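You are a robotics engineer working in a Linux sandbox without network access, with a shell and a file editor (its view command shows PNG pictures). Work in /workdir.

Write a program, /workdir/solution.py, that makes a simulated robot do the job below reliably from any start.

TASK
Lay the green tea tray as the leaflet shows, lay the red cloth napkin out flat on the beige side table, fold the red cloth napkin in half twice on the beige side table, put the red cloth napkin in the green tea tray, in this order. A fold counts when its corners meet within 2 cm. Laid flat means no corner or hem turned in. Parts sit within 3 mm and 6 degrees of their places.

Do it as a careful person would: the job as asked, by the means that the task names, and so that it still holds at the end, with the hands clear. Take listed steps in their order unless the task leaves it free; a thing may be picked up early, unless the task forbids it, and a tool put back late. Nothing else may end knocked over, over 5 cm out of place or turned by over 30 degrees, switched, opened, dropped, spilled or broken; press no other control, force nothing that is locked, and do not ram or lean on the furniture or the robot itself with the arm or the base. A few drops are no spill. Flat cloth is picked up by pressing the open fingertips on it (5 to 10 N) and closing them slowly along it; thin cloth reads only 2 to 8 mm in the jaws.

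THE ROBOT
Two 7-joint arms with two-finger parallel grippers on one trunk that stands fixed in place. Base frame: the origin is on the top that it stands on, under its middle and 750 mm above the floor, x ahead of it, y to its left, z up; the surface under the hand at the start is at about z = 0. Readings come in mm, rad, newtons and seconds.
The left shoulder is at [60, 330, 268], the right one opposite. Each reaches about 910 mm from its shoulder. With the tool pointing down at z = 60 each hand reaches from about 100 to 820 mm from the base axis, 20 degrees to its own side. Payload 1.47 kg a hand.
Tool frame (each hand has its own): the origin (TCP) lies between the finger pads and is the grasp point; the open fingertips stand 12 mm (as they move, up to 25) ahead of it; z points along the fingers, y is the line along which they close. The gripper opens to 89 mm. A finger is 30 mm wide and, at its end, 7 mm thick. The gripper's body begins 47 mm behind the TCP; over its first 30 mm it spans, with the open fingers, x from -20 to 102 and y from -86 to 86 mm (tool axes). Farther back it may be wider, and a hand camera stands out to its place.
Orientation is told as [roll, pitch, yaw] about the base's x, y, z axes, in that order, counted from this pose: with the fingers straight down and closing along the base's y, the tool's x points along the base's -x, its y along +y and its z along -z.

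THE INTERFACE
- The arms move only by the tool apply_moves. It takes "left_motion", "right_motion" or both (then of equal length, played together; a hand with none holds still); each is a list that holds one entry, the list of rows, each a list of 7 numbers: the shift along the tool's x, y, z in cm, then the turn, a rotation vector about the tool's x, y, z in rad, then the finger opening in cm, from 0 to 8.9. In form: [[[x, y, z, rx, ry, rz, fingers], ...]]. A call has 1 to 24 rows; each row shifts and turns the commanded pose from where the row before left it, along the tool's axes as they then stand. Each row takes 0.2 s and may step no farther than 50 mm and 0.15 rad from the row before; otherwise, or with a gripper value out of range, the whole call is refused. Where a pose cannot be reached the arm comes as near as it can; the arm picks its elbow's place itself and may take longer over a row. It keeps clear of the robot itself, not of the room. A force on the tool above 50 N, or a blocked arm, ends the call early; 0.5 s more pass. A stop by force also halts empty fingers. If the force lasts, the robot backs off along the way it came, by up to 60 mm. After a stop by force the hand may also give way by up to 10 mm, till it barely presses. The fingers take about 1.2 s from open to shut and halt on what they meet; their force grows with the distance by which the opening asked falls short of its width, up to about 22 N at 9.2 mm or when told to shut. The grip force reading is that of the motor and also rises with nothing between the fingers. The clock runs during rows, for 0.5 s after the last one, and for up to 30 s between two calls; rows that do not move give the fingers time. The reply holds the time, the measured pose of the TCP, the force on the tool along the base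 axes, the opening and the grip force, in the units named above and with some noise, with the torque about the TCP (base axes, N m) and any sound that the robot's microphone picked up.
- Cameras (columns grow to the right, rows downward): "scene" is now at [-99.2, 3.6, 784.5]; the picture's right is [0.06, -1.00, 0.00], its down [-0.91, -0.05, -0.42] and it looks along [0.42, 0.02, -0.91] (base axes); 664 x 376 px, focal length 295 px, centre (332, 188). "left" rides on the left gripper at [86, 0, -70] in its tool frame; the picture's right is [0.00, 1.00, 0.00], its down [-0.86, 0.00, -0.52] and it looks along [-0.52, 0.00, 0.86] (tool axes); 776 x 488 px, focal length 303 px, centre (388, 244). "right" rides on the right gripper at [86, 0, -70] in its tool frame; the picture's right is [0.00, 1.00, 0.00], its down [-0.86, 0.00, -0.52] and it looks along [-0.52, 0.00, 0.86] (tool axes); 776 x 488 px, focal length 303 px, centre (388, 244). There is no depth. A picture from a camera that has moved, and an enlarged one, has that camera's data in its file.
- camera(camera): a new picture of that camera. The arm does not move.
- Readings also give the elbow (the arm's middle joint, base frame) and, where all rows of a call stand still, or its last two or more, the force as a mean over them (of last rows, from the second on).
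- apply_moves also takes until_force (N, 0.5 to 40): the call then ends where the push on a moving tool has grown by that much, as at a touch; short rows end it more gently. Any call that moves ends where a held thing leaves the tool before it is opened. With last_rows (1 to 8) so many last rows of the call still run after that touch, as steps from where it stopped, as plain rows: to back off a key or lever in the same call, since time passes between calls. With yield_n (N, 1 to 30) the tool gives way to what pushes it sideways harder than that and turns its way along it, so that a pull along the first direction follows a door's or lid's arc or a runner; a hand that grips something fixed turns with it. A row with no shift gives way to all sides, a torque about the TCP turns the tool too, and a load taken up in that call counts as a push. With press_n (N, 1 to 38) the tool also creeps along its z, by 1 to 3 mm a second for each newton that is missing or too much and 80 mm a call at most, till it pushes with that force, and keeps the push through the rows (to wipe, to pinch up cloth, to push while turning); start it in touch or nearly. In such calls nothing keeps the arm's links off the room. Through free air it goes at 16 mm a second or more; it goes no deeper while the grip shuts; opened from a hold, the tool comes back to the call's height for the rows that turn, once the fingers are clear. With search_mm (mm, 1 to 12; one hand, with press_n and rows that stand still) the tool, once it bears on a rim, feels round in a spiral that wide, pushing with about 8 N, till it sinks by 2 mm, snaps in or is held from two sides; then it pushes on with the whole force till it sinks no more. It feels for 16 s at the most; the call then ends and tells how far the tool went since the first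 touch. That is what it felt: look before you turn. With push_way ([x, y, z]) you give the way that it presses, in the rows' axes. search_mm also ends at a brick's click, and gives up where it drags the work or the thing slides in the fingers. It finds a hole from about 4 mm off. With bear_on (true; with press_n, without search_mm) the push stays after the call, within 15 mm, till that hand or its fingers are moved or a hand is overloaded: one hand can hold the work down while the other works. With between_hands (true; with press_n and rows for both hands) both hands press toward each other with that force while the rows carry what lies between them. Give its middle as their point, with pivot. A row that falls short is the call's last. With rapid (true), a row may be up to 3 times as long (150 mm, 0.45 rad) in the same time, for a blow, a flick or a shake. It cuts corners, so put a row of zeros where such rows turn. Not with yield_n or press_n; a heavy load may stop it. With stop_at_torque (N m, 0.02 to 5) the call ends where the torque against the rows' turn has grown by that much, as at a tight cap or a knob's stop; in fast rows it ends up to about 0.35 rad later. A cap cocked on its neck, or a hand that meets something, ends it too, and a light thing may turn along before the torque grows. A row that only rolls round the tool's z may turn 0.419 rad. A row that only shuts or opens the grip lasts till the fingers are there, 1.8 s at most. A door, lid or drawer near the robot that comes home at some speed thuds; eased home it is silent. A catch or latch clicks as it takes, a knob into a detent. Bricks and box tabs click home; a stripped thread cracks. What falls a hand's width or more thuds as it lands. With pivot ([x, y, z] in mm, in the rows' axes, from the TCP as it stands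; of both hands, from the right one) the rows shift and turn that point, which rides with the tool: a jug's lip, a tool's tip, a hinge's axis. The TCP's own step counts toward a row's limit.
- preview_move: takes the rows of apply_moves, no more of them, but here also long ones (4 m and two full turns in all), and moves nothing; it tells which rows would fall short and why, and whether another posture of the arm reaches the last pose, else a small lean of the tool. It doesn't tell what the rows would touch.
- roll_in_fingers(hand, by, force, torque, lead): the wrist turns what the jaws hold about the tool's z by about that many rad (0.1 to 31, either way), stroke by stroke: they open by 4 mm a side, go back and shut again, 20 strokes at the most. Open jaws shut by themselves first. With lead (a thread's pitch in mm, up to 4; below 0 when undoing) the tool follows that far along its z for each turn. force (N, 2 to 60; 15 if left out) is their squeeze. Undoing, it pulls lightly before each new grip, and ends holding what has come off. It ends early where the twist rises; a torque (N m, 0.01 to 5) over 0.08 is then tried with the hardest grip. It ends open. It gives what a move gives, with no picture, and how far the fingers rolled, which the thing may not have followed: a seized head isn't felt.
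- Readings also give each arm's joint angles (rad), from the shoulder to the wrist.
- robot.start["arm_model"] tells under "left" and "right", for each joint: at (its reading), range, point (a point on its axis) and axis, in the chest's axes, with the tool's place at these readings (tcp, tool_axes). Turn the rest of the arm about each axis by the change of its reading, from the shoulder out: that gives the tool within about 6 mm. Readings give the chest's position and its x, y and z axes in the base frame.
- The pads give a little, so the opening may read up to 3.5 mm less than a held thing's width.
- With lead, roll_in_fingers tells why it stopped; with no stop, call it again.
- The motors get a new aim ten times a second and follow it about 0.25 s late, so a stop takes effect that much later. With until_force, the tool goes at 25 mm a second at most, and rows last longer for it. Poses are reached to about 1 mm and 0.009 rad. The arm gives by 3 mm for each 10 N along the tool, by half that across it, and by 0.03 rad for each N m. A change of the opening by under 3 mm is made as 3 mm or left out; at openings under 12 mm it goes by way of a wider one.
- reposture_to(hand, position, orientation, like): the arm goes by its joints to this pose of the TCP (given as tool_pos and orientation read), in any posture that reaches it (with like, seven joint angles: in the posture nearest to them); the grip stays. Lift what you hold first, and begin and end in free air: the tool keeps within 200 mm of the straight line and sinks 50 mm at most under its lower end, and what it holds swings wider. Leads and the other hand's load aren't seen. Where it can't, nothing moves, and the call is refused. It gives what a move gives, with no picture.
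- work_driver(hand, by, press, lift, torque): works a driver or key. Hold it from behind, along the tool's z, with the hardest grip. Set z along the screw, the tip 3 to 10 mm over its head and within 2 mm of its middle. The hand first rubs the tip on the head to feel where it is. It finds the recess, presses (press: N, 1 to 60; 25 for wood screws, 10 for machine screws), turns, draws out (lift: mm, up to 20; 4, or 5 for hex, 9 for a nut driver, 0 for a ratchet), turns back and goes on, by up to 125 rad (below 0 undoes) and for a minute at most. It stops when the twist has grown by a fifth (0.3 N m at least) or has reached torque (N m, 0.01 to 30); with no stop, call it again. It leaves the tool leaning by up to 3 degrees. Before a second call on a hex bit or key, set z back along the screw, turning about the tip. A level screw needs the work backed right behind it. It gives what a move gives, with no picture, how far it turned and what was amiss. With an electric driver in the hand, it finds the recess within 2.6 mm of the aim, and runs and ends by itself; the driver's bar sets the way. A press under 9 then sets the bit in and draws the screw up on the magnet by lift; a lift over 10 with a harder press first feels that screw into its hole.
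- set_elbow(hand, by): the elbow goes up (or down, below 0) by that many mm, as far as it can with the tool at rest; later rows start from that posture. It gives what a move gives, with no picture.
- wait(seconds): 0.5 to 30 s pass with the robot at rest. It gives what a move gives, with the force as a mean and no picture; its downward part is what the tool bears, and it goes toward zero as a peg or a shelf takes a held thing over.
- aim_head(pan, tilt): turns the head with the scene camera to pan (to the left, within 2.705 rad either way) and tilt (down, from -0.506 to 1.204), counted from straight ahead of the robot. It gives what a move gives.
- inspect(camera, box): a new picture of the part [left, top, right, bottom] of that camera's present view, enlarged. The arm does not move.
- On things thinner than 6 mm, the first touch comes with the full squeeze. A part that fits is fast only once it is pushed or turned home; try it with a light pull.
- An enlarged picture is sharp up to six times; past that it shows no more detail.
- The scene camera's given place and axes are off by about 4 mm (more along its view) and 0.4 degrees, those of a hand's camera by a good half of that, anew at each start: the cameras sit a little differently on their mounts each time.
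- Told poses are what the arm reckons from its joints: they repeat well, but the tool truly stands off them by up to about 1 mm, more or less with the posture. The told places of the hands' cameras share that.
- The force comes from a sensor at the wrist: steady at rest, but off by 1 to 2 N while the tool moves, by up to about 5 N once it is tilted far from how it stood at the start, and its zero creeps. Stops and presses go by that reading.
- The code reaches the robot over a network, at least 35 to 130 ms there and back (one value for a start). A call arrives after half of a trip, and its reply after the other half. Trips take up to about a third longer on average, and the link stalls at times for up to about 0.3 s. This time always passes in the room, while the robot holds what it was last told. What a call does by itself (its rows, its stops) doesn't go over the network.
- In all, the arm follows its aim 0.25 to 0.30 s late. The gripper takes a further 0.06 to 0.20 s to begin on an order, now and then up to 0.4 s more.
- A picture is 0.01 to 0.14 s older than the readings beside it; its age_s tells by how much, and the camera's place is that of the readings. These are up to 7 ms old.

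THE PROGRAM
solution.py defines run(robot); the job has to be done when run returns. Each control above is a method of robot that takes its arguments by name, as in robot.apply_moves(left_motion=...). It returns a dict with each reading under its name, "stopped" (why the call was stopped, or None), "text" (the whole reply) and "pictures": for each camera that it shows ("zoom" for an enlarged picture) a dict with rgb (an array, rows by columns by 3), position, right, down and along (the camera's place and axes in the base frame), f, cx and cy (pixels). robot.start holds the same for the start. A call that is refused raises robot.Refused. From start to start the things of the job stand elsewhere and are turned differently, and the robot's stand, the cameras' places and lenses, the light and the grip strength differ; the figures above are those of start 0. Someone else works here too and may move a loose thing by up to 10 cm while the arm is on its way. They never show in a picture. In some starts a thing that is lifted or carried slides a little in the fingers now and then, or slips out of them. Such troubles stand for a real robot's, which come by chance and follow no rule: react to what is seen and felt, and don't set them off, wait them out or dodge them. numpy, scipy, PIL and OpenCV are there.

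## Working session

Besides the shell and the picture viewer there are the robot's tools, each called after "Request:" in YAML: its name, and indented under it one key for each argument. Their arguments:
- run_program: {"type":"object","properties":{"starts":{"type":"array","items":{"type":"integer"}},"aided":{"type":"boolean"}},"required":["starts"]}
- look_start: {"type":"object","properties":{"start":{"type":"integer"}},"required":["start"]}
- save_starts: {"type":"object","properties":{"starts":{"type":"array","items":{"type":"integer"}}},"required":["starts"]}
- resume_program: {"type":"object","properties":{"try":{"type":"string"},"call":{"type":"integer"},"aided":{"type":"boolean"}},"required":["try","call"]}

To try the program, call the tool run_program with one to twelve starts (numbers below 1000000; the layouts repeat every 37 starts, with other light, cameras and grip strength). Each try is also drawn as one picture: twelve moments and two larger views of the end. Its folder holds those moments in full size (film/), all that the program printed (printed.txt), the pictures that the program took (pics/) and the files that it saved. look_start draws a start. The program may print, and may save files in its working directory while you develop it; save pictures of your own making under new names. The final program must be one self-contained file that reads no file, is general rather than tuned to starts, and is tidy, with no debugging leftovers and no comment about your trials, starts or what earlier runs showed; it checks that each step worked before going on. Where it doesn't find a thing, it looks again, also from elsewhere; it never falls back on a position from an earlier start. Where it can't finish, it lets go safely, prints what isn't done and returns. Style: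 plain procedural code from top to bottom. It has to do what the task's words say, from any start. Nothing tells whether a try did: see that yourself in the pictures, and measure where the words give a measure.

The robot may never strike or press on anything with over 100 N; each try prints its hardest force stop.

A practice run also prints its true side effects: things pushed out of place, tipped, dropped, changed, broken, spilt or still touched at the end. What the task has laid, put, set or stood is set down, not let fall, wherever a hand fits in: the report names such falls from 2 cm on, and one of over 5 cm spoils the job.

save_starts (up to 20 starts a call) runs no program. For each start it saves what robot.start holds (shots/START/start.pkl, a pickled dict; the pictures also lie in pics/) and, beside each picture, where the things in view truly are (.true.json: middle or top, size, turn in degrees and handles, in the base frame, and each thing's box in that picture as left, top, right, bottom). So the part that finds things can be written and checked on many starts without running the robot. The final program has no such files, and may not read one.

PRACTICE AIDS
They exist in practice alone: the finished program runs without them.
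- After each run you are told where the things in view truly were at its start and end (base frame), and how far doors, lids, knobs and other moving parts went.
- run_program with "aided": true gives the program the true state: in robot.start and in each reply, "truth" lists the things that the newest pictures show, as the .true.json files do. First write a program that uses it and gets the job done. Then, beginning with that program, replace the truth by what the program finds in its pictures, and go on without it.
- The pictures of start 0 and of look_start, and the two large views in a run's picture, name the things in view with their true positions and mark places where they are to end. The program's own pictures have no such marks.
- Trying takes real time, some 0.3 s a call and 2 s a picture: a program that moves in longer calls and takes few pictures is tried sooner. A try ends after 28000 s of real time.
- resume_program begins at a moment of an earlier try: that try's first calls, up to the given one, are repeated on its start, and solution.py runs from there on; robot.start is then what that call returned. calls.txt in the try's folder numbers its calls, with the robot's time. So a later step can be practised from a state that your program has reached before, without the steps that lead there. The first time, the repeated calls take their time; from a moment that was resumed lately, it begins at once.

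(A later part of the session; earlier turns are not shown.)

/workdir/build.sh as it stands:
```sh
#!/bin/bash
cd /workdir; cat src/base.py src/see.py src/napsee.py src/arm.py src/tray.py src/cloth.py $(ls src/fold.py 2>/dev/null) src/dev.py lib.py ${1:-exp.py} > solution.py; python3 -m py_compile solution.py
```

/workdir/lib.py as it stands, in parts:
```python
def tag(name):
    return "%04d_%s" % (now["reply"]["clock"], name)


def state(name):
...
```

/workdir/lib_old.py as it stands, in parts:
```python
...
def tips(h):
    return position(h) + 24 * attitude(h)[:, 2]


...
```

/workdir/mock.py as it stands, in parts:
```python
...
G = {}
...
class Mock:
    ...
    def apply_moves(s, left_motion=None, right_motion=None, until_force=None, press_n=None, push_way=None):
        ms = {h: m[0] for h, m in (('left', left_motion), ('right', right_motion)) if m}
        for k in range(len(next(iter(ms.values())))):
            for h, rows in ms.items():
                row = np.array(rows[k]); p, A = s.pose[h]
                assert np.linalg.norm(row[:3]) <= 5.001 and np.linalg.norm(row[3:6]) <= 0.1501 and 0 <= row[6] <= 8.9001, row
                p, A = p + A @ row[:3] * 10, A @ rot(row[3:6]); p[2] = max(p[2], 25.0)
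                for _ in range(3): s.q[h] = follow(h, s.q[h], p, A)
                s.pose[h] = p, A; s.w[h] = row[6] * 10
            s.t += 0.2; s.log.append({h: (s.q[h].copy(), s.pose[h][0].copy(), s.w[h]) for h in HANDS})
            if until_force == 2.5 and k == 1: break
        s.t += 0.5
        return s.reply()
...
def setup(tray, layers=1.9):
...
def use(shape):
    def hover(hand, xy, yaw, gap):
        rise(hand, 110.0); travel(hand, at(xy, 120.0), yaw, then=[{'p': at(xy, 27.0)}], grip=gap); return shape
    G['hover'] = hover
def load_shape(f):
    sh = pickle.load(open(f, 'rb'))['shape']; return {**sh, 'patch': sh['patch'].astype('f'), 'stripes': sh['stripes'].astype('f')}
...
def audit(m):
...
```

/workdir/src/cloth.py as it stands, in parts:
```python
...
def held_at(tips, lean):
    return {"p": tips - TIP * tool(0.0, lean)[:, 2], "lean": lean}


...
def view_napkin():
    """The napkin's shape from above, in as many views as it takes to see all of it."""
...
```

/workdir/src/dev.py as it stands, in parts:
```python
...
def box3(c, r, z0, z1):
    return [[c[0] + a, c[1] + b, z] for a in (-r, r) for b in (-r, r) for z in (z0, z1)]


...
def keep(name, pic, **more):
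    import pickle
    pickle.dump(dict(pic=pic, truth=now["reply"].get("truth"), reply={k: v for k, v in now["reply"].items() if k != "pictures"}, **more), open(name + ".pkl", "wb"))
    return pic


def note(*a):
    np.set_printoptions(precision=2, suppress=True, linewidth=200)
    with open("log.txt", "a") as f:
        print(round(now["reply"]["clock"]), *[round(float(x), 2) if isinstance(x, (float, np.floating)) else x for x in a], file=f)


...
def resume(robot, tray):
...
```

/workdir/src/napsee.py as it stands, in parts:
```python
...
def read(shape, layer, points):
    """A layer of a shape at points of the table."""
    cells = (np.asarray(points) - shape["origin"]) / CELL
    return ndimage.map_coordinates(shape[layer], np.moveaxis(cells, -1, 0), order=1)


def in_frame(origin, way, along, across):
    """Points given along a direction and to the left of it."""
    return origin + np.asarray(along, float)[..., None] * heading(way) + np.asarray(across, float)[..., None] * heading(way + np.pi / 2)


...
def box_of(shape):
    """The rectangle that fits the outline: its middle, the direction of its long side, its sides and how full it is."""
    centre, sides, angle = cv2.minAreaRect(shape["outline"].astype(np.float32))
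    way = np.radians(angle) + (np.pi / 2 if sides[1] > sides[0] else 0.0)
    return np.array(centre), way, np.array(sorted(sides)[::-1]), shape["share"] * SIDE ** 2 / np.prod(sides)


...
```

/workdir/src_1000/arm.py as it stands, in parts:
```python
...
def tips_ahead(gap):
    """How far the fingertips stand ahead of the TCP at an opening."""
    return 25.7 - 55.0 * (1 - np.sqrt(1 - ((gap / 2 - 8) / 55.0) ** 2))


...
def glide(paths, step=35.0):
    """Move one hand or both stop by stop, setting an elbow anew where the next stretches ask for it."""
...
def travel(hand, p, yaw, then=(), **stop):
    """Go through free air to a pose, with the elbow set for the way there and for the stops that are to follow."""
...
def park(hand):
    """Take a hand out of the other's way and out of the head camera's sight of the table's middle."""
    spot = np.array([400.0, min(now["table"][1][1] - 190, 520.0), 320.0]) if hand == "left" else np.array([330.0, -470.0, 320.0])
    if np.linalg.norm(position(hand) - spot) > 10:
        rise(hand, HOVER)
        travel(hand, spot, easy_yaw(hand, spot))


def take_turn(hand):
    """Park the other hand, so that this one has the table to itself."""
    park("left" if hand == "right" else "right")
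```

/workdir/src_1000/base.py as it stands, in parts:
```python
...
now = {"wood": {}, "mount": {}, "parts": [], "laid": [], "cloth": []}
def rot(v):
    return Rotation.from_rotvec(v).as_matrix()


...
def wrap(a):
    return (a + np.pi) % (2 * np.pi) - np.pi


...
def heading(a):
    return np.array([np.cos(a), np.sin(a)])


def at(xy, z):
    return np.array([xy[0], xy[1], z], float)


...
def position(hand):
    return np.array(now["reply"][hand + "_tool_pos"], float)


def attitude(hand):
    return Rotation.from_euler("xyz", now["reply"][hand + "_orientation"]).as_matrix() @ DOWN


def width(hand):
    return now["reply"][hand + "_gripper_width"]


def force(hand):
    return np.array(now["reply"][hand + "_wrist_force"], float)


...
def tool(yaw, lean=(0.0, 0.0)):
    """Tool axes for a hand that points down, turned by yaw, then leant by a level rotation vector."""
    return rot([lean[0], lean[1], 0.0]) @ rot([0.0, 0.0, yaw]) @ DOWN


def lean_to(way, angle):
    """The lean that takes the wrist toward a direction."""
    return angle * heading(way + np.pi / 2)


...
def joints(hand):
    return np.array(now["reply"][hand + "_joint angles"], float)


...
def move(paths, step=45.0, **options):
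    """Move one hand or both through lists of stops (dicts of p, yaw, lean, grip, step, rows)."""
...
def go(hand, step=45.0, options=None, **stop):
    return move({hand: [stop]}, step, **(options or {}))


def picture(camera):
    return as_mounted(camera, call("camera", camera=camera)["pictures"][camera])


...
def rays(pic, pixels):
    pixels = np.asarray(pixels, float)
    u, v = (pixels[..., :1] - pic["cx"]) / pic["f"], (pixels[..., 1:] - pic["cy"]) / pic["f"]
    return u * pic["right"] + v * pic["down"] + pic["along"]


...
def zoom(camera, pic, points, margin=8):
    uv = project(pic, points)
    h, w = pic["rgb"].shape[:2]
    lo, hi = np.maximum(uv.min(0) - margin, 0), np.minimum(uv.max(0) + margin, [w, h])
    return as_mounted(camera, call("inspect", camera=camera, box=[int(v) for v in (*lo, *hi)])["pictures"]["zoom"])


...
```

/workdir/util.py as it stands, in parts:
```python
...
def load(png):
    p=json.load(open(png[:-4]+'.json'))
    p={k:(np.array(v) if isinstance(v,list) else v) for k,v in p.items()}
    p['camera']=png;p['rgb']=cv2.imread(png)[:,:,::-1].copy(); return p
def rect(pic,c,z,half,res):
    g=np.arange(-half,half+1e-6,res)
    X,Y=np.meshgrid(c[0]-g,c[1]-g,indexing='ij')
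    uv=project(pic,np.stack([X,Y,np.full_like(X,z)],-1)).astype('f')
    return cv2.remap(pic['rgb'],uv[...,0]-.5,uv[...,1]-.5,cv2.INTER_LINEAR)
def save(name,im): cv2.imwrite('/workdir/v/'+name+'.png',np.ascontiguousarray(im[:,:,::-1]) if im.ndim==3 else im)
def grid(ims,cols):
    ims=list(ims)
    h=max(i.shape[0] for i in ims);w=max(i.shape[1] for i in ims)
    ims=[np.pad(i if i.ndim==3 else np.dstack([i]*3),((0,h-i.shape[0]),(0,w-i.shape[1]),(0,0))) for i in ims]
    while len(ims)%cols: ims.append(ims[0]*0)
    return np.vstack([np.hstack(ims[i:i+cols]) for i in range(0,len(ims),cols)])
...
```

View /workdir/v/a.png

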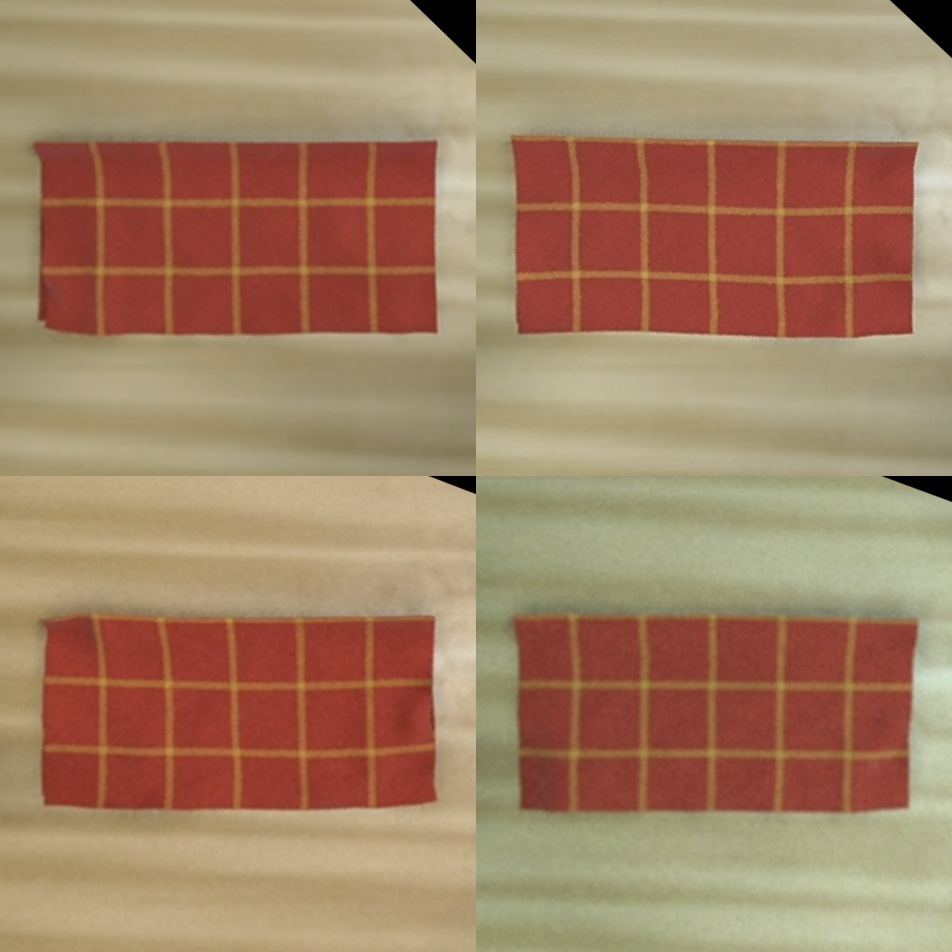

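```bash
cd /workdir && cp -r src src_1110
for s in 14 6 0; do grep -n "camera" runs/070_start$s/calls.txt | awk '$2>600 && $2<790' | tr '\n' ';'; echo; done
cat > exp.py <<'E'
LIMIT = 28


def shot(name, centre, hands=(), half=190):
    keep(tag(name), zoom("scene", picture("scene"), box3(centre, half, 0, 120)))
    state(name)
    for h in hands:
        keep(tag(name + "_" + h[0]), picture(h))


def tilted(tips, way, angle, gap):
    """Stop for a hand whose wrist leans toward way, with the point between its fingertips at tips."""
    lean = lean_to(way, angle)
    return {"p": tips - tips_ahead(gap) * tool(0.0, lean)[:, 2], "lean": lean, "grip": gap}


def valley(strip, grip_v=0.0, top=120.0):
    middle, line, (length, breadth), _ = box_of(strip)
    along = np.pi / 2 + wrap(2 * (line - np.pi / 2)) / 2
    P = lambda u, v, z: at(in_frame(middle, along, u, -v), z)
    end, spine = length / 2, breadth / 2
    take_turn("right")
    a = P(end - 55, spine - 7, 0)
    travel("right", at(a, 120.0), along, then=[{"p": at(a, 27.0)}], grip=30.0)
    go("right", p=at(a, 45.0))
    keep(tag("overA_r"), picture("right"))
    go("right", p=at(a, 20.0), step=3, options={"until_force": 2.0})
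    note("touch", position("right"), force("right"))
    go("right", p=at(a, tips_ahead(30.0) + 4.5), step=5)
    go("right", grip=14.0, rows=3)
    go("right", grip=6.0)
    go("right", grip=0.0)
    note("A", width("right"), now["reply"]["right_grip_force"])
    shot("gripA", middle, ["right"])
    move({"right": [held_at(at(a, 20.0), (0.0, 0.0)), held_at(P(end - 55, spine - 17, 48), lean_to(along + np.pi, 0.4))]}, 12.0)
    shot("liftA", middle)
    tilt, gap = 0.75, 40.0
    low = 2.0 + (gap / 2 + 7) * np.sin(tilt)
    v0 = spine - 55
    travel("left", P(end + 110, v0, 150.0), along + np.pi / 2, grip=gap)
    glide({"left": [tilted(P(end + 50, v0, low + 40), along, tilt, gap), tilted(P(end + 25, v0, low), along, tilt, gap)]})
    shot("before", middle, ["left"])
    note("B", position("left"), force("left"), joints("left"))
    move({"left": [tilted(P(end - 32, v0, low), along, tilt, gap)]}, 10.0)
    shot("under", middle, ["left"])
    move({"left": [tilted(P(end - 32, grip_v, low), along, tilt, gap)]}, 8.0)
    move({"left": [dict(tilted(P(end - 30, grip_v, 14), along, tilt, 14.0), rows=4)]})
    go("left", grip=6.0)
    go("left", grip=0.0)
    note("B", width("left"), now["reply"]["left_grip_force"])
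    shot("gripB", middle, ["left"])
    move({"right": [held_at(P(end - 55, spine - 9, 22), (0.0, 0.0))]}, 12.0)
    go("right", grip=25.0, rows=2)
    move({"right": [{"p": position("right") + [0, 0, 30], "step": 12}, {"p": position("right") + at(-100 * heading(along), 110)}]})
    park("right")
    shot("free", middle, ["left"])
    for k, (u, z, lean) in enumerate(((end - 45, 50, 0.6), (60, 95, 0.2), (0, top, -0.3), (-60, 85, -0.7), (-105, 40, -0.8), (-end + 34, 22, -0.8))):
        glide({"left": [tilted(P(u, grip_v, z), along, lean, 0.0)]}, 20.0)
        shot("arc%d" % k, middle)
    go("left", grip=22.0, rows=2)
    move({"left": [{"p": position("left") - 45 * attitude("left")[:, 2], "step": 10}, {"p": position("left") - 130 * attitude("left")[:, 2]}]})
    shot("done", middle)
    go("left", p=position("left") + [0, 60, 80], lean=(0.0, 0.0))


def run(robot):
    resume(robot, (372, -434))
    now["napkin"] = np.array([410.0, 10.0])
    valley(view_napkin())
    view_napkin()
E
./build.sh exp.py; cat > t25.py <<'E'
exec(open('/workdir/mock.py').read())
G['shot']=lambda n,*a,**k: print(n, 'L',joints('left').round(2),'R',joints('right').round(2),audit(m), m.log.clear() or '')
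sh=load_shape('/workdir/runs/070_start1/0814_view.pkl'); m=setup((372,-434)); use(sh)
import inspect
valley(sh)
E
sed -i 's/p\[2\] = max(p\[2\], 25.0)/p[2] = max(p[2], 25.0 * -A[2, 2])/' mock.py; python3 t25.py
```

```text
381:381 609.6 s camera;384:384 617.8 s camera;394:394 636.9 s camera;395:395 637.0 s camera;399:399 649.6 s camera;409:409 669.7 s camera;413:413 675.6 s camera;423:423 686.7 s camera;430:430 697.9 s camera;433:433 702.2 s camera;456:456 741.5 s camera;458:458 744.5 s camera;461:461 747.9 s camera;463:463 751.0 s camera;466:466 754.6 s camera;468:468 757.8 s camera;471:471 761.4 s camera;473:473 765.3 s camera;476:476 769.7 s camera;478:478 772.8 s camera;481:481 776.4 s camera;483:483 779.3 s camera;486:486 782.8 s camera;488:488 785.8 s camera;491:491 789.4 s camera;
365:365 630.8 s camera;376:376 651.0 s camera;378:378 653.9 s camera;380:380 658.6 s camera;396:396 696.7 s camera;410:410 722.9 s camera;412:412 726.9 s camera;414:414 732.6 s camera;427:427 760.3 s camera;428:428 760.4 s camera;432:432 767.0 s camera;442:442 787.0 s camera;
358:358 601.6 s camera;367:367 615.3 s camera;368:368 615.4 s camera;372:372 621.6 s camera;383:383 643.2 s camera;387:387 652.6 s camera;425:425 733.8 s camera;426:426 733.9 s camera;430:430 745.8 s camera;442:442 775.6 s camera;446:446 781.7 s camera;
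gripA L [-0.47 -0.53  0.45  2.22  0.23  1.42 -0.25] R [ 0.35  0.81  0.59  1.6  -0.55  0.91  2.71] arms 70 wall 90 joint 0.34 t 11 
liftA L [-0.47 -0.53  0.45  2.22  0.23  1.42 -0.25] R [-0.03  0.69  0.83  1.98 -0.39  0.44  2.51] arms 86 wall 96 joint 0.35 t 12 
before L [-0.05  0.22  0.05  2.51  1.15  0.83 -0.99] R [-0.03  0.69  0.83  1.98 -0.39  0.44  2.51] arms 69 wall 20 joint 0.54 t 18 
under L [ 0.04  0.23  0.13  2.5   1.28  0.75 -0.95] R [-0.03  0.69  0.83  1.98 -0.39  0.44  2.51] arms 21 wall 24 joint 0.54 t 19 
gripB L [ 0.04  0.2   0.14  2.56  1.32  0.74 -1.  ] R [-0.03  0.69  0.83  1.98 -0.39  0.44  2.51] arms 21 wall 38 joint 0.54 t 23 
free L [ 0.04  0.2   0.14  2.56  1.32  0.74 -1.  ] R [-0.63 -0.6   0.12  2.31  0.06  1.43  2.19] arms 26 wall 38 joint 0.36 t 30 
arc0 L [ 0.13  0.03  0.18  2.59  1.12  0.63 -0.65] R [-0.63 -0.6   0.12  2.31  0.06  1.43  2.19] arms 476 wall 42 joint 0.57 t 31 
arc1 L [ 0.25 -0.03  0.34  2.44  0.3   0.63  0.36] R [-0.63 -0.6   0.12  2.31  0.06  1.43  2.19] arms 434 wall 51 joint 0.58 t 32 
arc2 L [ 0.45  0.32  0.44  1.89 -0.34  1.22  1.05] R [-0.63 -0.6   0.12  2.31  0.06  1.43  2.19] arms 338 wall 75 joint 0.82 t 34 
arc3 L [ 0.8   0.88  0.36  1.18 -0.56  1.78  1.2 ] R [-0.63 -0.6   0.12  2.31  0.06  1.43  2.19] arms 186 wall 161 joint 0.85 t 35 
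arc4 L [ 1.02  1.36  0.26  0.44 -0.61  2.07  1.08] R [-0.63 -0.6   0.12  2.31  0.06  1.43  2.19] arms 130 wall 279 joint 0.77 t 36 
arc5 L [ 1.04  1.39  0.26  0.44 -0.61  2.02  1.11] R [-0.63 -0.6   0.12  2.31  0.06  1.43  2.19] arms 122 wall 329 joint 0.49 t 37 
done L [ 1.1   1.27  0.28  0.4  -0.62  2.05  1.1 ] R [-0.63 -0.6   0.12  2.31  0.06  1.43  2.19] arms 56 wall 331 joint 0.45 t 40 
```

Request:
resume_program:
  try: "070_start1"
  call: 513
  aided: true

```text
start 1: the program ran to its end; ended at 873 s after 67 calls; force stops 0; side effects: none; picture: runs/071_start1/film.png
truly, at the start (base frame, mm): wooden cup holder middle [440.0, 414.0, 8.0], turned 67.0 degrees; white tea beaker middle [633.0, 362.0, 38.0], turned -83.0 degrees; wooden cup holder middle [496.0, 270.0, 8.0], turned -118.0 degrees; white tea beaker middle [585.0, 268.0, 38.0], turned 5.0 degrees; brass sugar pot middle [442.0, 153.0, 24.0], turned -93.0 degrees; sugar pot lid middle [617.0, 171.0, 15.0], turned 130.0 degrees; red cloth napkin middle [264.0, 314.0, 25.0], its own corners [[317.0, 306.0, 1.0], [294.0, 205.0, 1.0], [325.0, 301.0, 43.0], [232.0, 416.0, 5.0]], 18% lying open; beige side table top [347.0, -104.0, 0.0], turned -90.0 degrees; tea tray top [372.0, -434.0, 4.0], turned -90.0 degrees; green tea tray middle [372.0, -434.0, 10.0], turned -90.0 degrees
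truly, at the end (base frame, mm): wooden cup holder middle [480.0, -355.0, 12.0], turned 165.0 degrees; white tea beaker middle [481.0, -356.0, 47.0], turned -14.0 degrees; wooden cup holder middle [480.0, -513.0, 12.0], turned -45.0 degrees; white tea beaker middle [480.0, -515.0, 47.0], turned 89.0 degrees; brass sugar pot middle [480.0, -434.0, 28.0], turned 167.0 degrees; sugar pot lid middle [480.0, -435.0, 60.0], turned 38.0 degrees; red cloth napkin middle [416.0, -61.0, 5.0], its own corners [[340.0, -148.0, 1.0], [360.0, -124.0, 3.0], [356.0, -125.0, 4.0], [347.0, -144.0, 1.0]], 26% lying open; beige side table top [347.0, -104.0, 0.0], turned -90.0 degrees; tea tray top [372.0, -434.0, 4.0], turned -90.0 degrees; green tea tray middle [372.0, -434.0, 10.0], turned -90.0 degrees; tea tray leaflet middle [651.0, -487.0, 133.0], turned -90.0 degrees
```

```bash
cd /workdir && cat runs/071_start1/log.txt | cut -c1-220; cat sheet.py; ls runs/071_start1/*.pkl | xargs -n1 basename | tr '\n' ' '
```

```text
815   == view open 0.5 top 17.0 [[334, -156, 1], [340, 157, 9], [344, 165, 1], [341, -152, 1]] sides [313, 12, 317, 8] diag [321, 309]
815   saw 0.48 [319.5 151.5] 0.99 0 [([482, 169], 85, 1.0), ([482, -152], 93, 1.0), ([332, -152], 96, 1.0), ([334, 158], 118, 0.9)]
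818 elbow right 14.0 19.33 [ 329.4 -470.   320.6] [-0.35 -0.6  -0.09  2.31 -0.05  1.43 -1.12] [ 0.07 -0.66 -0.39  2.31 -0.24  1.47 -0.92]
828 touch [476.6 113.5  26.5] [ 0.  -0.7  0.5]
832 A 2.0 22.2
832   == gripA open 0.5 top 18.0 [[334, -156, 1], [340, 157, 9], [344, 165, 1], [341, -152, 1]] sides [313, 12, 317, 8] diag [321, 309]
834   == liftA open 0.46 top 77.0 [[339, -148, 1], [343, 165, 6], [345, 172, 1], [347, -144, 1]] sides [313, 8, 316, 8] diag [320, 309]
839   == before open 0.46 top 77.0 [[339, -148, 1], [343, 165, 6], [345, 172, 1], [347, -144, 1]] sides [313, 8, 316, 8] diag [320, 309]
839 B [426.7 209.5  38.2] [-1.3  0.1  0.1] [-0.11  0.22  0.1   2.5   1.14  0.83 -0.99]
841   == under open 0.45 top 71.0 [[339, -148, 1], [360, 161, 5], [355, 170, 1], [347, -144, 1]] sides [309, 11, 314, 8] diag [318, 305]
847 B 1.6 28.0
847   == gripB open 0.45 top 72.0 [[339, -148, 1], [361, 156, 10], [356, 168, 2], [347, -144, 1]] sides [304, 15, 312, 8] diag [316, 300]
855   == free open 0.47 top 34.0 [[339, -148, 1], [360, 155, 11], [355, 167, 2], [347, -144, 1]] sides [303, 15, 311, 8] diag [315, 299]
857   == arc0 open 0.45 top 72.0 [[339, -148, 1], [374, 150, 11], [366, 167, 9], [347, -144, 1]] sides [300, 18, 311, 8] diag [316, 295]
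859   == arc1 open 0.37 top 121.0 [[339, -148, 1], [381, 116, 69], [369, 127, 74], [347, -144, 1]] sides [275, 17, 281, 8] diag [286, 270]
861   == arc2 open 0.3 top 145.0 [[339, -148, 1], [374, 55, 89], [366, 61, 89], [347, -144, 1]] sides [224, 10, 223, 8] diag [228, 219]
863   == arc3 open 0.27 top 99.0 [[339, -148, 1], [363, -7, 72], [360, -3, 70], [347, -144, 1]] sides [159, 5, 157, 8] diag [161, 155]
864 TEXT apply_moves ['left hand out of reach, approached as far as the arm can: row 4 (row 4: the arm is stretched; short by 4.0 mm and 0.0 rad)']
864   == arc4 open 0.26 top 65.0 [[339, -148, 1], [350, -76, 33], [367, -111, 44], [347, -144, 1]] sides [79, 40, 57, 8] diag [63, 75]
865 TEXT apply_moves ['left hand out of reach, approached as far as the arm can: row 1 (row 1: the arm is stretched; short by 14.0 mm and 0.0 rad)']
865   == arc5 open 0.26 top 65.0 [[339, -148, 1], [349, -78, 33], [366, -113, 44], [347, -144, 1]] sides [77, 40, 56, 8] diag [61, 73]
868 TEXT apply_moves ['left hand out of reach, approached as far as the arm can: row 1 (row 1: the arm is stretched; short by 7.0 mm and 0.0 rad)']
868   == done open 0.26 top 60.0 [[340, -148, 1], [351, -90, 32], [361, -101, 58], [347, -144, 1]] sides [66, 29, 72, 8] diag [76, 62]
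873   == view open 0.26 top 30.0 [[340, -148, 1], [360, -124, 3], [356, -125, 4], [347, -144, 1]] sides [31, 4, 21, 8] diag [28, 23]
873   saw 0.25 [162. 159.] 0.96 0 [([338, -145], 96, 0.3), ([490, -140], 98, 0.4), ([331, 13], 101, 1.0), ([491, 14], 106, 1.0)]
import sys,glob,cv2,numpy as np
# sheet.py out cols width files...
out,cols,w=sys.argv[1],int(sys.argv[2]),int(sys.argv[3])
fs=[f for a in sys.argv[4:] for f in sorted(glob.glob(a))]
ims=[]
for f in fs:
    im=cv2.imread(f); im=cv2.resize(im,(w,int(round(w*im.shape[0]/im.shape[1]))),interpolation=cv2.INTER_AREA)
    cv2.putText(im,f.split('/')[-1][:-4],(3,14),0,.45,(255,0,255),1); ims.append(im)
h=max(i.shape[0] for i in ims)
ims=[np.vstack([i,np.zeros((h-i.shape[0],w,3),np.uint8)]) for i in ims]
while len(ims)%cols: ims.append(ims[0]*0)
cv2.imwrite(out,np.vstack([np.hstack(ims[i:i+cols]) for i in range(0,len(ims),cols)]))
print(len(fs))
0815_view.pkl 0825_overA_r.pkl 0832_gripA.pkl 0832_gripA_r.pkl 0834_liftA.pkl 0839_before.pkl 0839_before_l.pkl 0841_under.pkl 0841_under_l.pkl 0847_gripB.pkl 0847_gripB_l.pkl 0855_free.pkl 0855_free_l.pkl 0856_arc0.pkl 0858_arc1.pkl 0861_arc2.pkl 0862_arc3.pkl 0864_arc4.pkl 0865_arc5.pkl 0868_done.pkl 0872_view.pkl 
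```

```bash
cd /workdir && cat > pk.py <<'E'
from util import *
import sys
# pk.py cols width patterns... : sheet of kept pictures
cols,w=int(sys.argv[1]),int(sys.argv[2]); ims=[]
for f in [f for a in sys.argv[3:] for f in sorted(glob.glob(a))]:
    im=pickle.load(open(f,'rb'))['pic']['rgb']; im=cv2.resize(im,(w,int(w*im.shape[0]/im.shape[1])),interpolation=cv2.INTER_AREA)
    cv2.putText(im,f.split('/')[-2][:3]+f.split('start')[-1].split('/')[0].rjust(3)+' '+f.split('/')[-1][:-4],(3,14),0,.45,(255,0,255),1); ims.append(im)
save('a',grid(ims,cols))
E
python3 pk.py 4 400 'runs/071_start1/*[A-Za-km-qs-z0-9].pkl' 'runs/071_start1/*under.pkl'; cp v/a.png v/b.png; python3 pk.py 2 700 'runs/071_start1/*_[lr].pkl'
```

```text
(no output)
```

View /workdir/v/b.png

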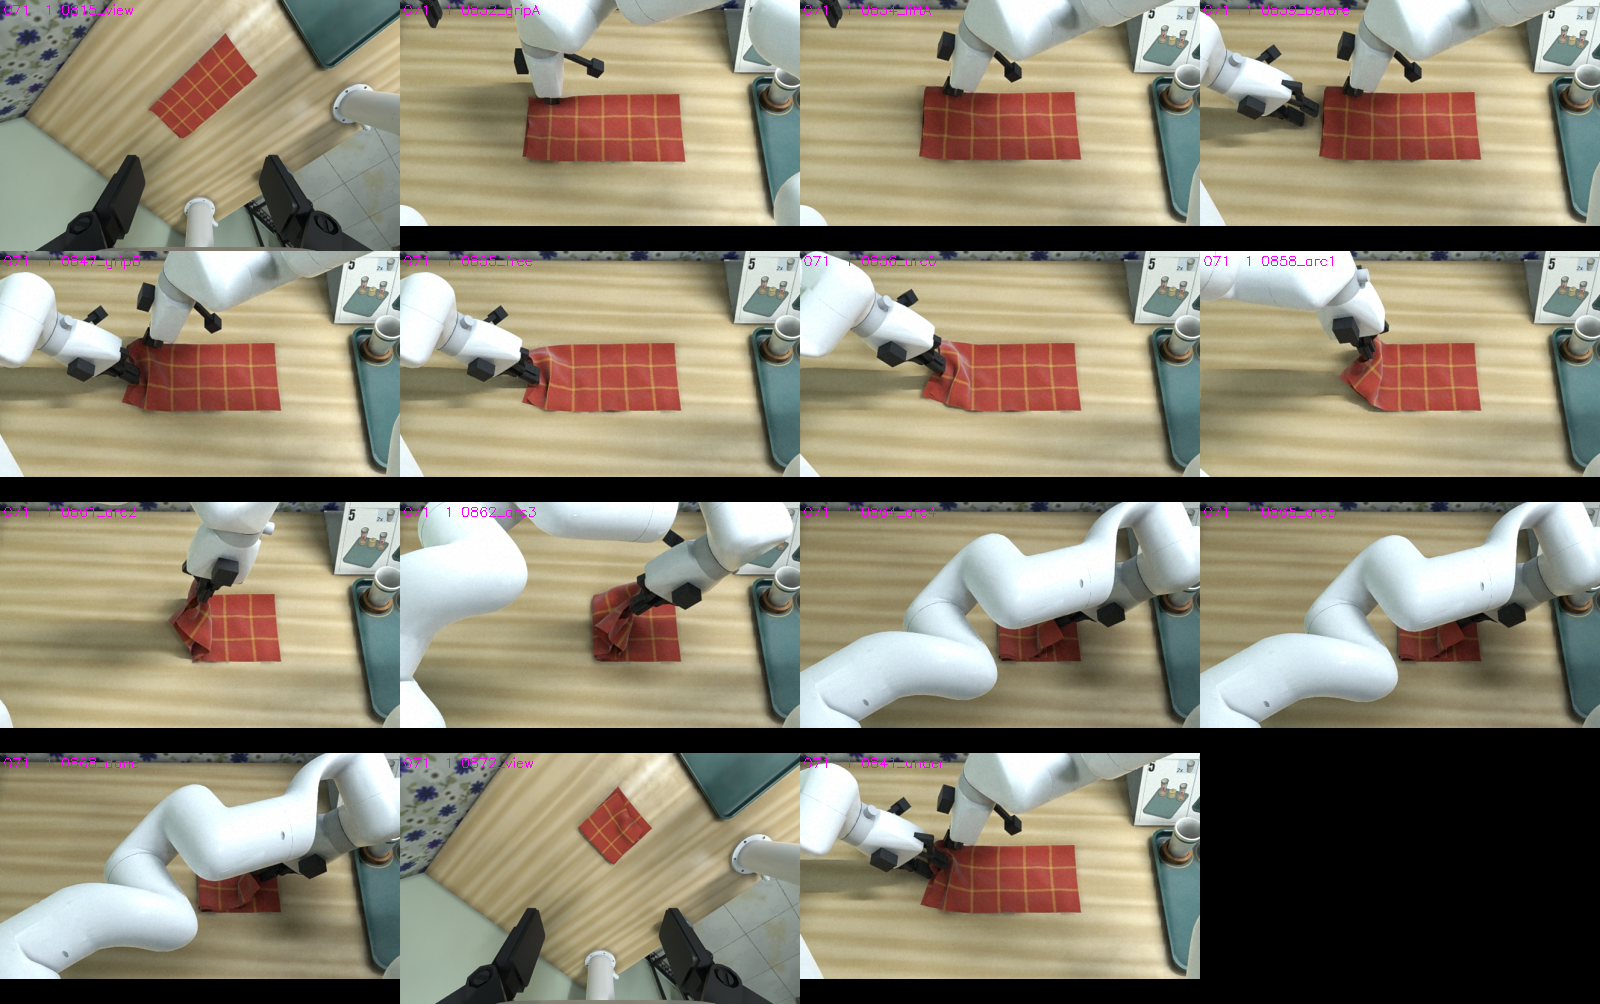

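View /workdir/v/a.png

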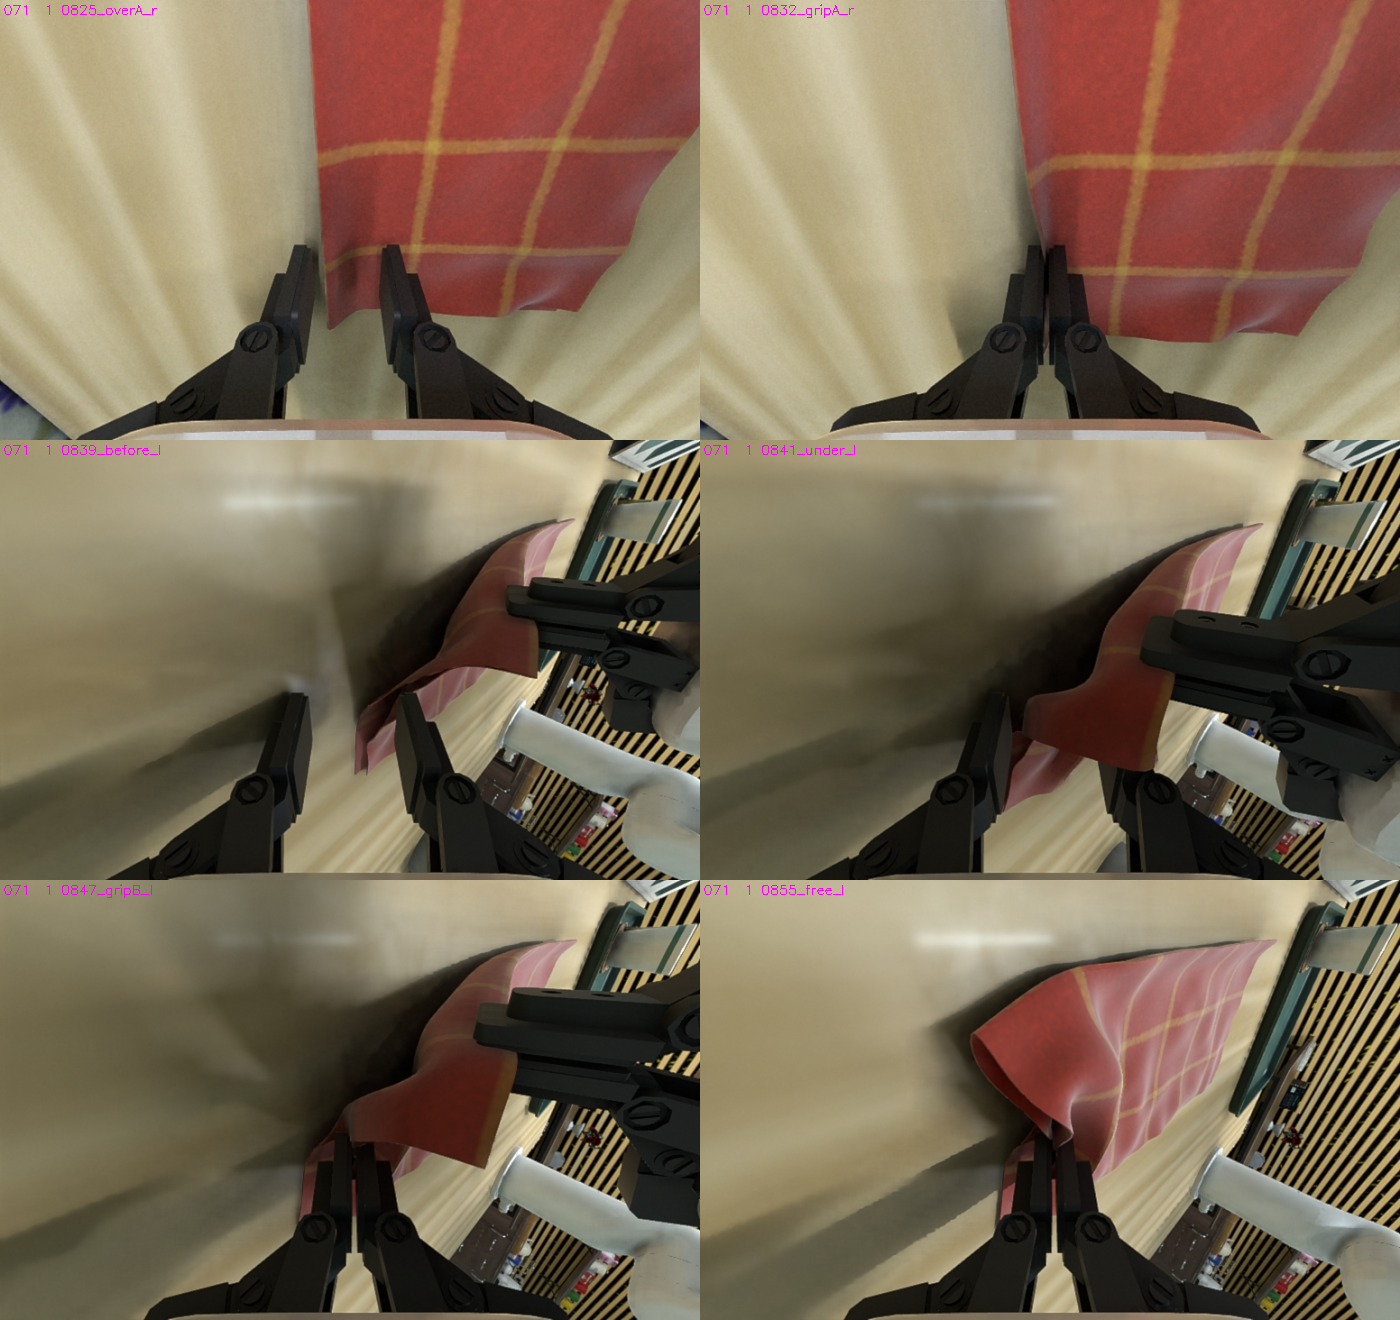

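```bash
cd /workdir && cat > t26.py <<'E'
from util import *
d=pickle.load(open('runs/071_start1/0839_before_l.pkl','rb')); pic=d['pic']
k=776/700
for px in [(535,237),(510,233),(480,227),(455,228),(440,233),(420,243),(400,253),(380,262),(362,275),(356,330)]:
    r=rays(pic,np.array(px)*k); 
    print(px,[ (pic['position']+r*(y-pic['position'][1])/r[1]).round() for y in (158,170)])
im=pic['rgb'][150:420,330:650]; a=cv2.resize(im,None,fx=3,fy=3,interpolation=cv2.INTER_CUBIC)
d=pickle.load(open('runs/071_start1/0872_view.pkl','rb')); b=rect(d['pic'],d['shape']['middle'],2,120,0.3)
save('a',grid([a,b],2))
E
python3 t26.py
```

```text
(535, 237) [array([458., 158.,  77.]), array([464., 170.,  79.])]
(510, 233) [array([455., 158.,  69.]), array([462., 170.,  72.])]
(480, 227) [array([453., 158.,  59.]), array([460., 170.,  62.])]
(455, 228) [array([448., 158.,  49.]), array([456., 170.,  54.])]
(440, 233) [array([443., 158.,  43.]), array([451., 170.,  49.])]
(420, 243) [array([432., 158.,  34.]), array([442., 170.,  41.])]
(400, 253) [array([420., 158.,  23.]), array([431., 170.,  31.])]
(380, 262) [array([405., 158.,   9.]), array([418., 170.,  19.])]
(362, 275) [array([385., 158.,  -5.]), array([401., 170.,   6.])]
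(356, 330) [array([323., 158., -10.]), array([346., 170.,   2.])]
```

View /workdir/v/a.png

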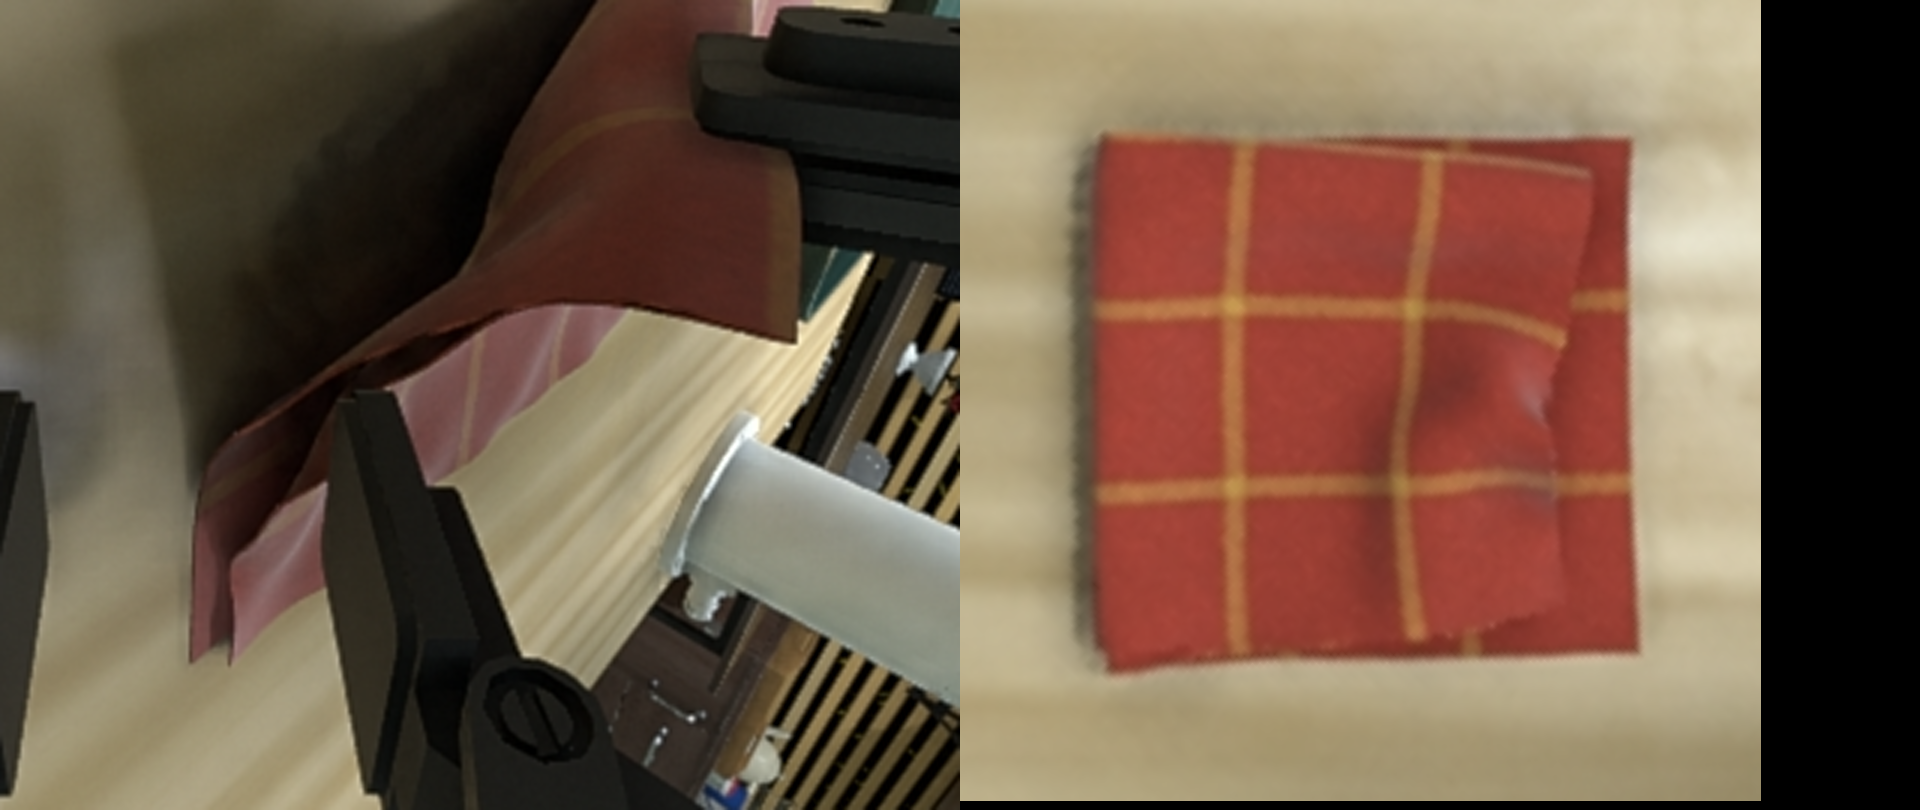

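```bash
cd /workdir && cat > exp.py <<'E'
LIMIT = 28


def shot(name, centre, hands=(), half=190):
    keep(tag(name), zoom("scene", picture("scene"), box3(centre, half, 0, 120)))
    state(name)
    for h in hands:
        keep(tag(name + "_" + h[0]), picture(h))


def tilted(pad, way, angle, gap):
    """Stop for a hand whose wrist leans toward way, with the tip of the finger on that side at pad."""
    lean = lean_to(way, angle)
    turned = rot([*lean, 0.0])
    return {"p": pad + turned @ at(-gap / 2 * heading(way), tips_ahead(gap)), "lean": lean, "grip": gap}


def valley(strip, grip_v=0.0, top=120.0):
    middle, line, (length, breadth), _ = box_of(strip)
    along = np.pi / 2 + wrap(2 * (line - np.pi / 2)) / 2
    P = lambda u, v, z: at(in_frame(middle, along, u, -v), z)
    end, spine = length / 2 - 2, breadth / 2
    take_turn("right")
    a = P(end - 60, spine - 7, 0)
    travel("right", at(a, 120.0), along, then=[{"p": at(a, 27.0)}], grip=30.0)
    move({"right": [{"p": at(a, 50.0)}, {"p": at(a, tips_ahead(30.0) + 4.5), "step": 8}, {"grip": 14.0, "rows": 3}]})
    go("right", grip=6.0)
    go("right", grip=0.0)
    note("A", width("right"), now["reply"]["right_grip_force"])
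    move({"right": [held_at(at(a, 20.0), (0.0, 0.0)), held_at(P(end - 60, spine - 17, 46), lean_to(along + np.pi, 0.4))]}, 12.0)
    tilt, gap = 0.75, 60.0
    v0 = spine - 58
    travel("left", P(end + 130, v0, 150.0), along + np.pi / 2, grip=gap)
    glide({"left": [tilted(P(end + 70, v0, 45), along, tilt, gap), tilted(P(end + 45, v0, 7), along, tilt, gap)]})
    move({"left": [tilted(P(end - 14, v0, 7), along, tilt, gap)]}, 10.0)
    shot("under", middle, ["left"])
    move({"left": [tilted(P(end - 22, min(v0 - 15, grip_v + 15), 9), along, tilt, gap), tilted(P(end - 27, grip_v, 17), along, 0.95, 44.0)],
          "right": [{}, held_at(P(end - 60, spine - 12, 18), lean_to(along + np.pi, 0.3))]}, 7.0)
    shot("slid", middle, ["left"])
    move({"left": [dict(tilted(P(end - 29, grip_v, 19), along, 1.0, 14.0), rows=5)]})
    move({"left": [tilted(P(end - 29, grip_v, 19), along, 1.0, 6.0)]})
    go("left", grip=0.0)
    note("B", width("left"), now["reply"]["left_grip_force"])
    go("right", grip=20.0, rows=2)
    move({"right": [{"p": position("right") + [0, 0, 30], "step": 12}, {"p": position("right") + at(-100 * heading(along), 110)}]})
    park("right")
    shot("free", middle, ["left"])
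    for k, (u, z, lean) in enumerate(((end - 45, 50, 0.7), (60, 95, 0.2), (0, top, -0.3), (-60, 85, -0.55), (-105, 40, -0.6), (-end + 26, 17, -0.6))):
        glide({"left": [tilted(P(u, grip_v, z), along, lean, 0.0)]}, 20.0)
        if k in (1, 2, 3, 5):
            shot("arc%d" % k, middle, ["left"] if k == 5 else [])
    go("left", grip=20.0, rows=2)
    move({"left": [{"p": position("left") + at(-25 * heading(along), 35), "step": 8}, {"p": position("left") + at(-25 * heading(along), 110), "lean": lean_to(along, -0.2)}]})
    go("left", p=position("left") + [0, 60, 80], lean=(0.0, 0.0))


def run(robot):
    resume(robot, (372, -434))
    now["napkin"] = np.array([410.0, 10.0])
    valley(view_napkin(), -15.0 if robot.start["clock"] > 700 else -35.0) if "clock" in robot.start else valley(view_napkin(), -15.0 if now["reply"]["clock"] > 700 else -35.0)
    view_napkin()
E
./build.sh exp.py; python3 t25.py
```

```text
under L [ 0.08  0.21  0.12  2.51  1.29  0.74 -0.93] R [-0.05  0.68  0.83  2.   -0.39  0.44  2.5 ] arms 16 wall 22 joint 0.35 t 16 L[425. 154.  43.] R[466.  97.  68.] [425. 125.  56.  16.] [466. 100.  59.  16.] 
slid L [-0.01  0.24  0.09  2.54  1.39  0.95 -1.12] R [ 0.08  0.72  0.72  1.91 -0.45  0.51  2.57] arms 16 wall 29 joint 0.49 t 18 L[420. 141.  44.] R[466.  97.  68.] [420. 113.  57.  16.] [466. 100.  59.  16.] 
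free L [-0.05  0.31  0.06  2.52  1.39  1.01 -1.2 ] R [-0.61 -0.6   0.1   2.31  0.05  1.43  2.2 ] arms 32 wall 21 joint 0.49 t 28 
arc1 L [ 0.26 -0.03  0.32  2.44  0.3   0.63  0.36] R [-0.61 -0.6   0.1   2.31  0.05  1.43  2.2 ] arms 444 wall 31 joint 0.58 t 30 
arc2 L [ 0.47  0.32  0.42  1.89 -0.34  1.22  1.05] R [-0.61 -0.6   0.1   2.31  0.05  1.43  2.2 ] arms 338 wall 75 joint 0.82 t 32 
arc3 L [ 0.72  0.73  0.38  1.4  -0.5   1.58  1.2 ] R [-0.61 -0.6   0.1   2.31  0.05  1.43  2.2 ] arms 208 wall 155 joint 0.85 t 33 
arc5 L [ 0.92  1.17  0.32  0.81 -0.54  1.76  1.19] R [-0.61 -0.6   0.1   2.31  0.05  1.43  2.2 ] arms 142 wall 242 joint 0.85 t 35 
```

Request:
resume_program:
  try: "070_start1"
  call: 513
  aided: true

```text
start 1: the program ran to its end; ended at 868 s after 49 calls; force stops 0; side effects: none; picture: runs/072_start1/film.png
truly, at the start (base frame, mm): wooden cup holder middle [440.0, 414.0, 8.0], turned 67.0 degrees; white tea beaker middle [633.0, 362.0, 38.0], turned -83.0 degrees; wooden cup holder middle [496.0, 270.0, 8.0], turned -118.0 degrees; white tea beaker middle [585.0, 268.0, 38.0], turned 5.0 degrees; brass sugar pot middle [442.0, 153.0, 24.0], turned -93.0 degrees; sugar pot lid middle [617.0, 171.0, 15.0], turned 130.0 degrees; red cloth napkin middle [264.0, 314.0, 25.0], its own corners [[317.0, 306.0, 1.0], [294.0, 205.0, 1.0], [325.0, 301.0, 43.0], [232.0, 416.0, 5.0]], 18% lying open; beige side table top [347.0, -104.0, 0.0], turned -90.0 degrees; tea tray top [372.0, -434.0, 4.0], turned -90.0 degrees; green tea tray middle [372.0, -434.0, 10.0], turned -90.0 degrees
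truly, at the end (base frame, mm): wooden cup holder middle [480.0, -355.0, 12.0], turned 165.0 degrees; white tea beaker middle [481.0, -356.0, 47.0], turned -14.0 degrees; wooden cup holder middle [480.0, -513.0, 12.0], turned -45.0 degrees; white tea beaker middle [480.0, -515.0, 47.0], turned 89.0 degrees; brass sugar pot middle [480.0, -434.0, 28.0], turned 167.0 degrees; sugar pot lid middle [480.0, -435.0, 60.0], turned 38.0 degrees; red cloth napkin middle [412.0, -71.0, 4.0], its own corners [[340.0, -152.0, 1.0], [332.0, -139.0, 1.0], [337.0, -142.0, 5.0], [347.0, -148.0, 1.0]], 26% lying open; beige side table top [347.0, -104.0, 0.0], turned -90.0 degrees; tea tray top [372.0, -434.0, 4.0], turned -90.0 degrees; green tea tray middle [372.0, -434.0, 10.0], turned -90.0 degrees; tea tray leaflet middle [651.0, -487.0, 133.0], turned -90.0 degrees
```

Request:
resume_program:
  try: "070_start14"
  call: 381
  aided: true

```text
start 14: the program ran to its end; ended at 667 s after 50 calls; force stops 0; side effects: none; picture: runs/073_start14/film.png
truly, at the start (base frame, mm): wooden cup holder middle [405.0, 363.0, 8.0], turned -102.0 degrees; white tea beaker middle [501.0, 125.0, 38.0], turned -171.0 degrees; wooden cup holder middle [409.0, 229.0, 8.0], turned -87.0 degrees; white tea beaker middle [570.0, 338.0, 38.0], turned 75.0 degrees; brass sugar pot middle [419.0, 142.0, 24.0], turned -71.0 degrees; sugar pot lid middle [517.0, 433.0, 15.0], turned 24.0 degrees; red cloth napkin middle [309.0, 274.0, 24.0], its own corners [[343.0, 272.0, 1.0], [323.0, 167.0, 1.0], [358.0, 256.0, 26.0], [244.0, 405.0, 20.0]], 20% lying open; beige side table top [347.0, -104.0, 0.0], turned -90.0 degrees; tea tray top [372.0, -434.0, 4.0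], turned -90.0 degrees
truly, at the end (base frame, mm): wooden cup holder middle [480.0, -356.0, 12.0], turned -35.0 degrees; white tea beaker middle [480.0, -514.0, 47.0], turned -66.0 degrees; wooden cup holder middle [481.0, -514.0, 12.0], turned 0.0 degrees; white tea beaker middle [481.0, -356.0, 47.0], turned 146.0 degrees; brass sugar pot middle [480.0, -434.0, 28.0], turned -163.0 degrees; sugar pot lid middle [480.0, -434.0, 60.0], turned -98.0 degrees; red cloth napkin middle [409.0, -57.0, 5.0], its own corners [[342.0, -135.0, 1.0], [338.0, -138.0, 2.0], [332.0, -129.0, 3.0], [332.0, -127.0, 5.0]], 27% lying open; beige side table top [347.0, -104.0, 0.0], turned -90.0 degrees; tea tray top [372.0, -434.0, 4.0], turned -90.0 degrees; green tea tray middle [372.0, -434.0, 10.0], turned -90.0 degrees; tea tray leaflet middle [646.0, -446.0, 133.0], turned -90.0 degrees
```

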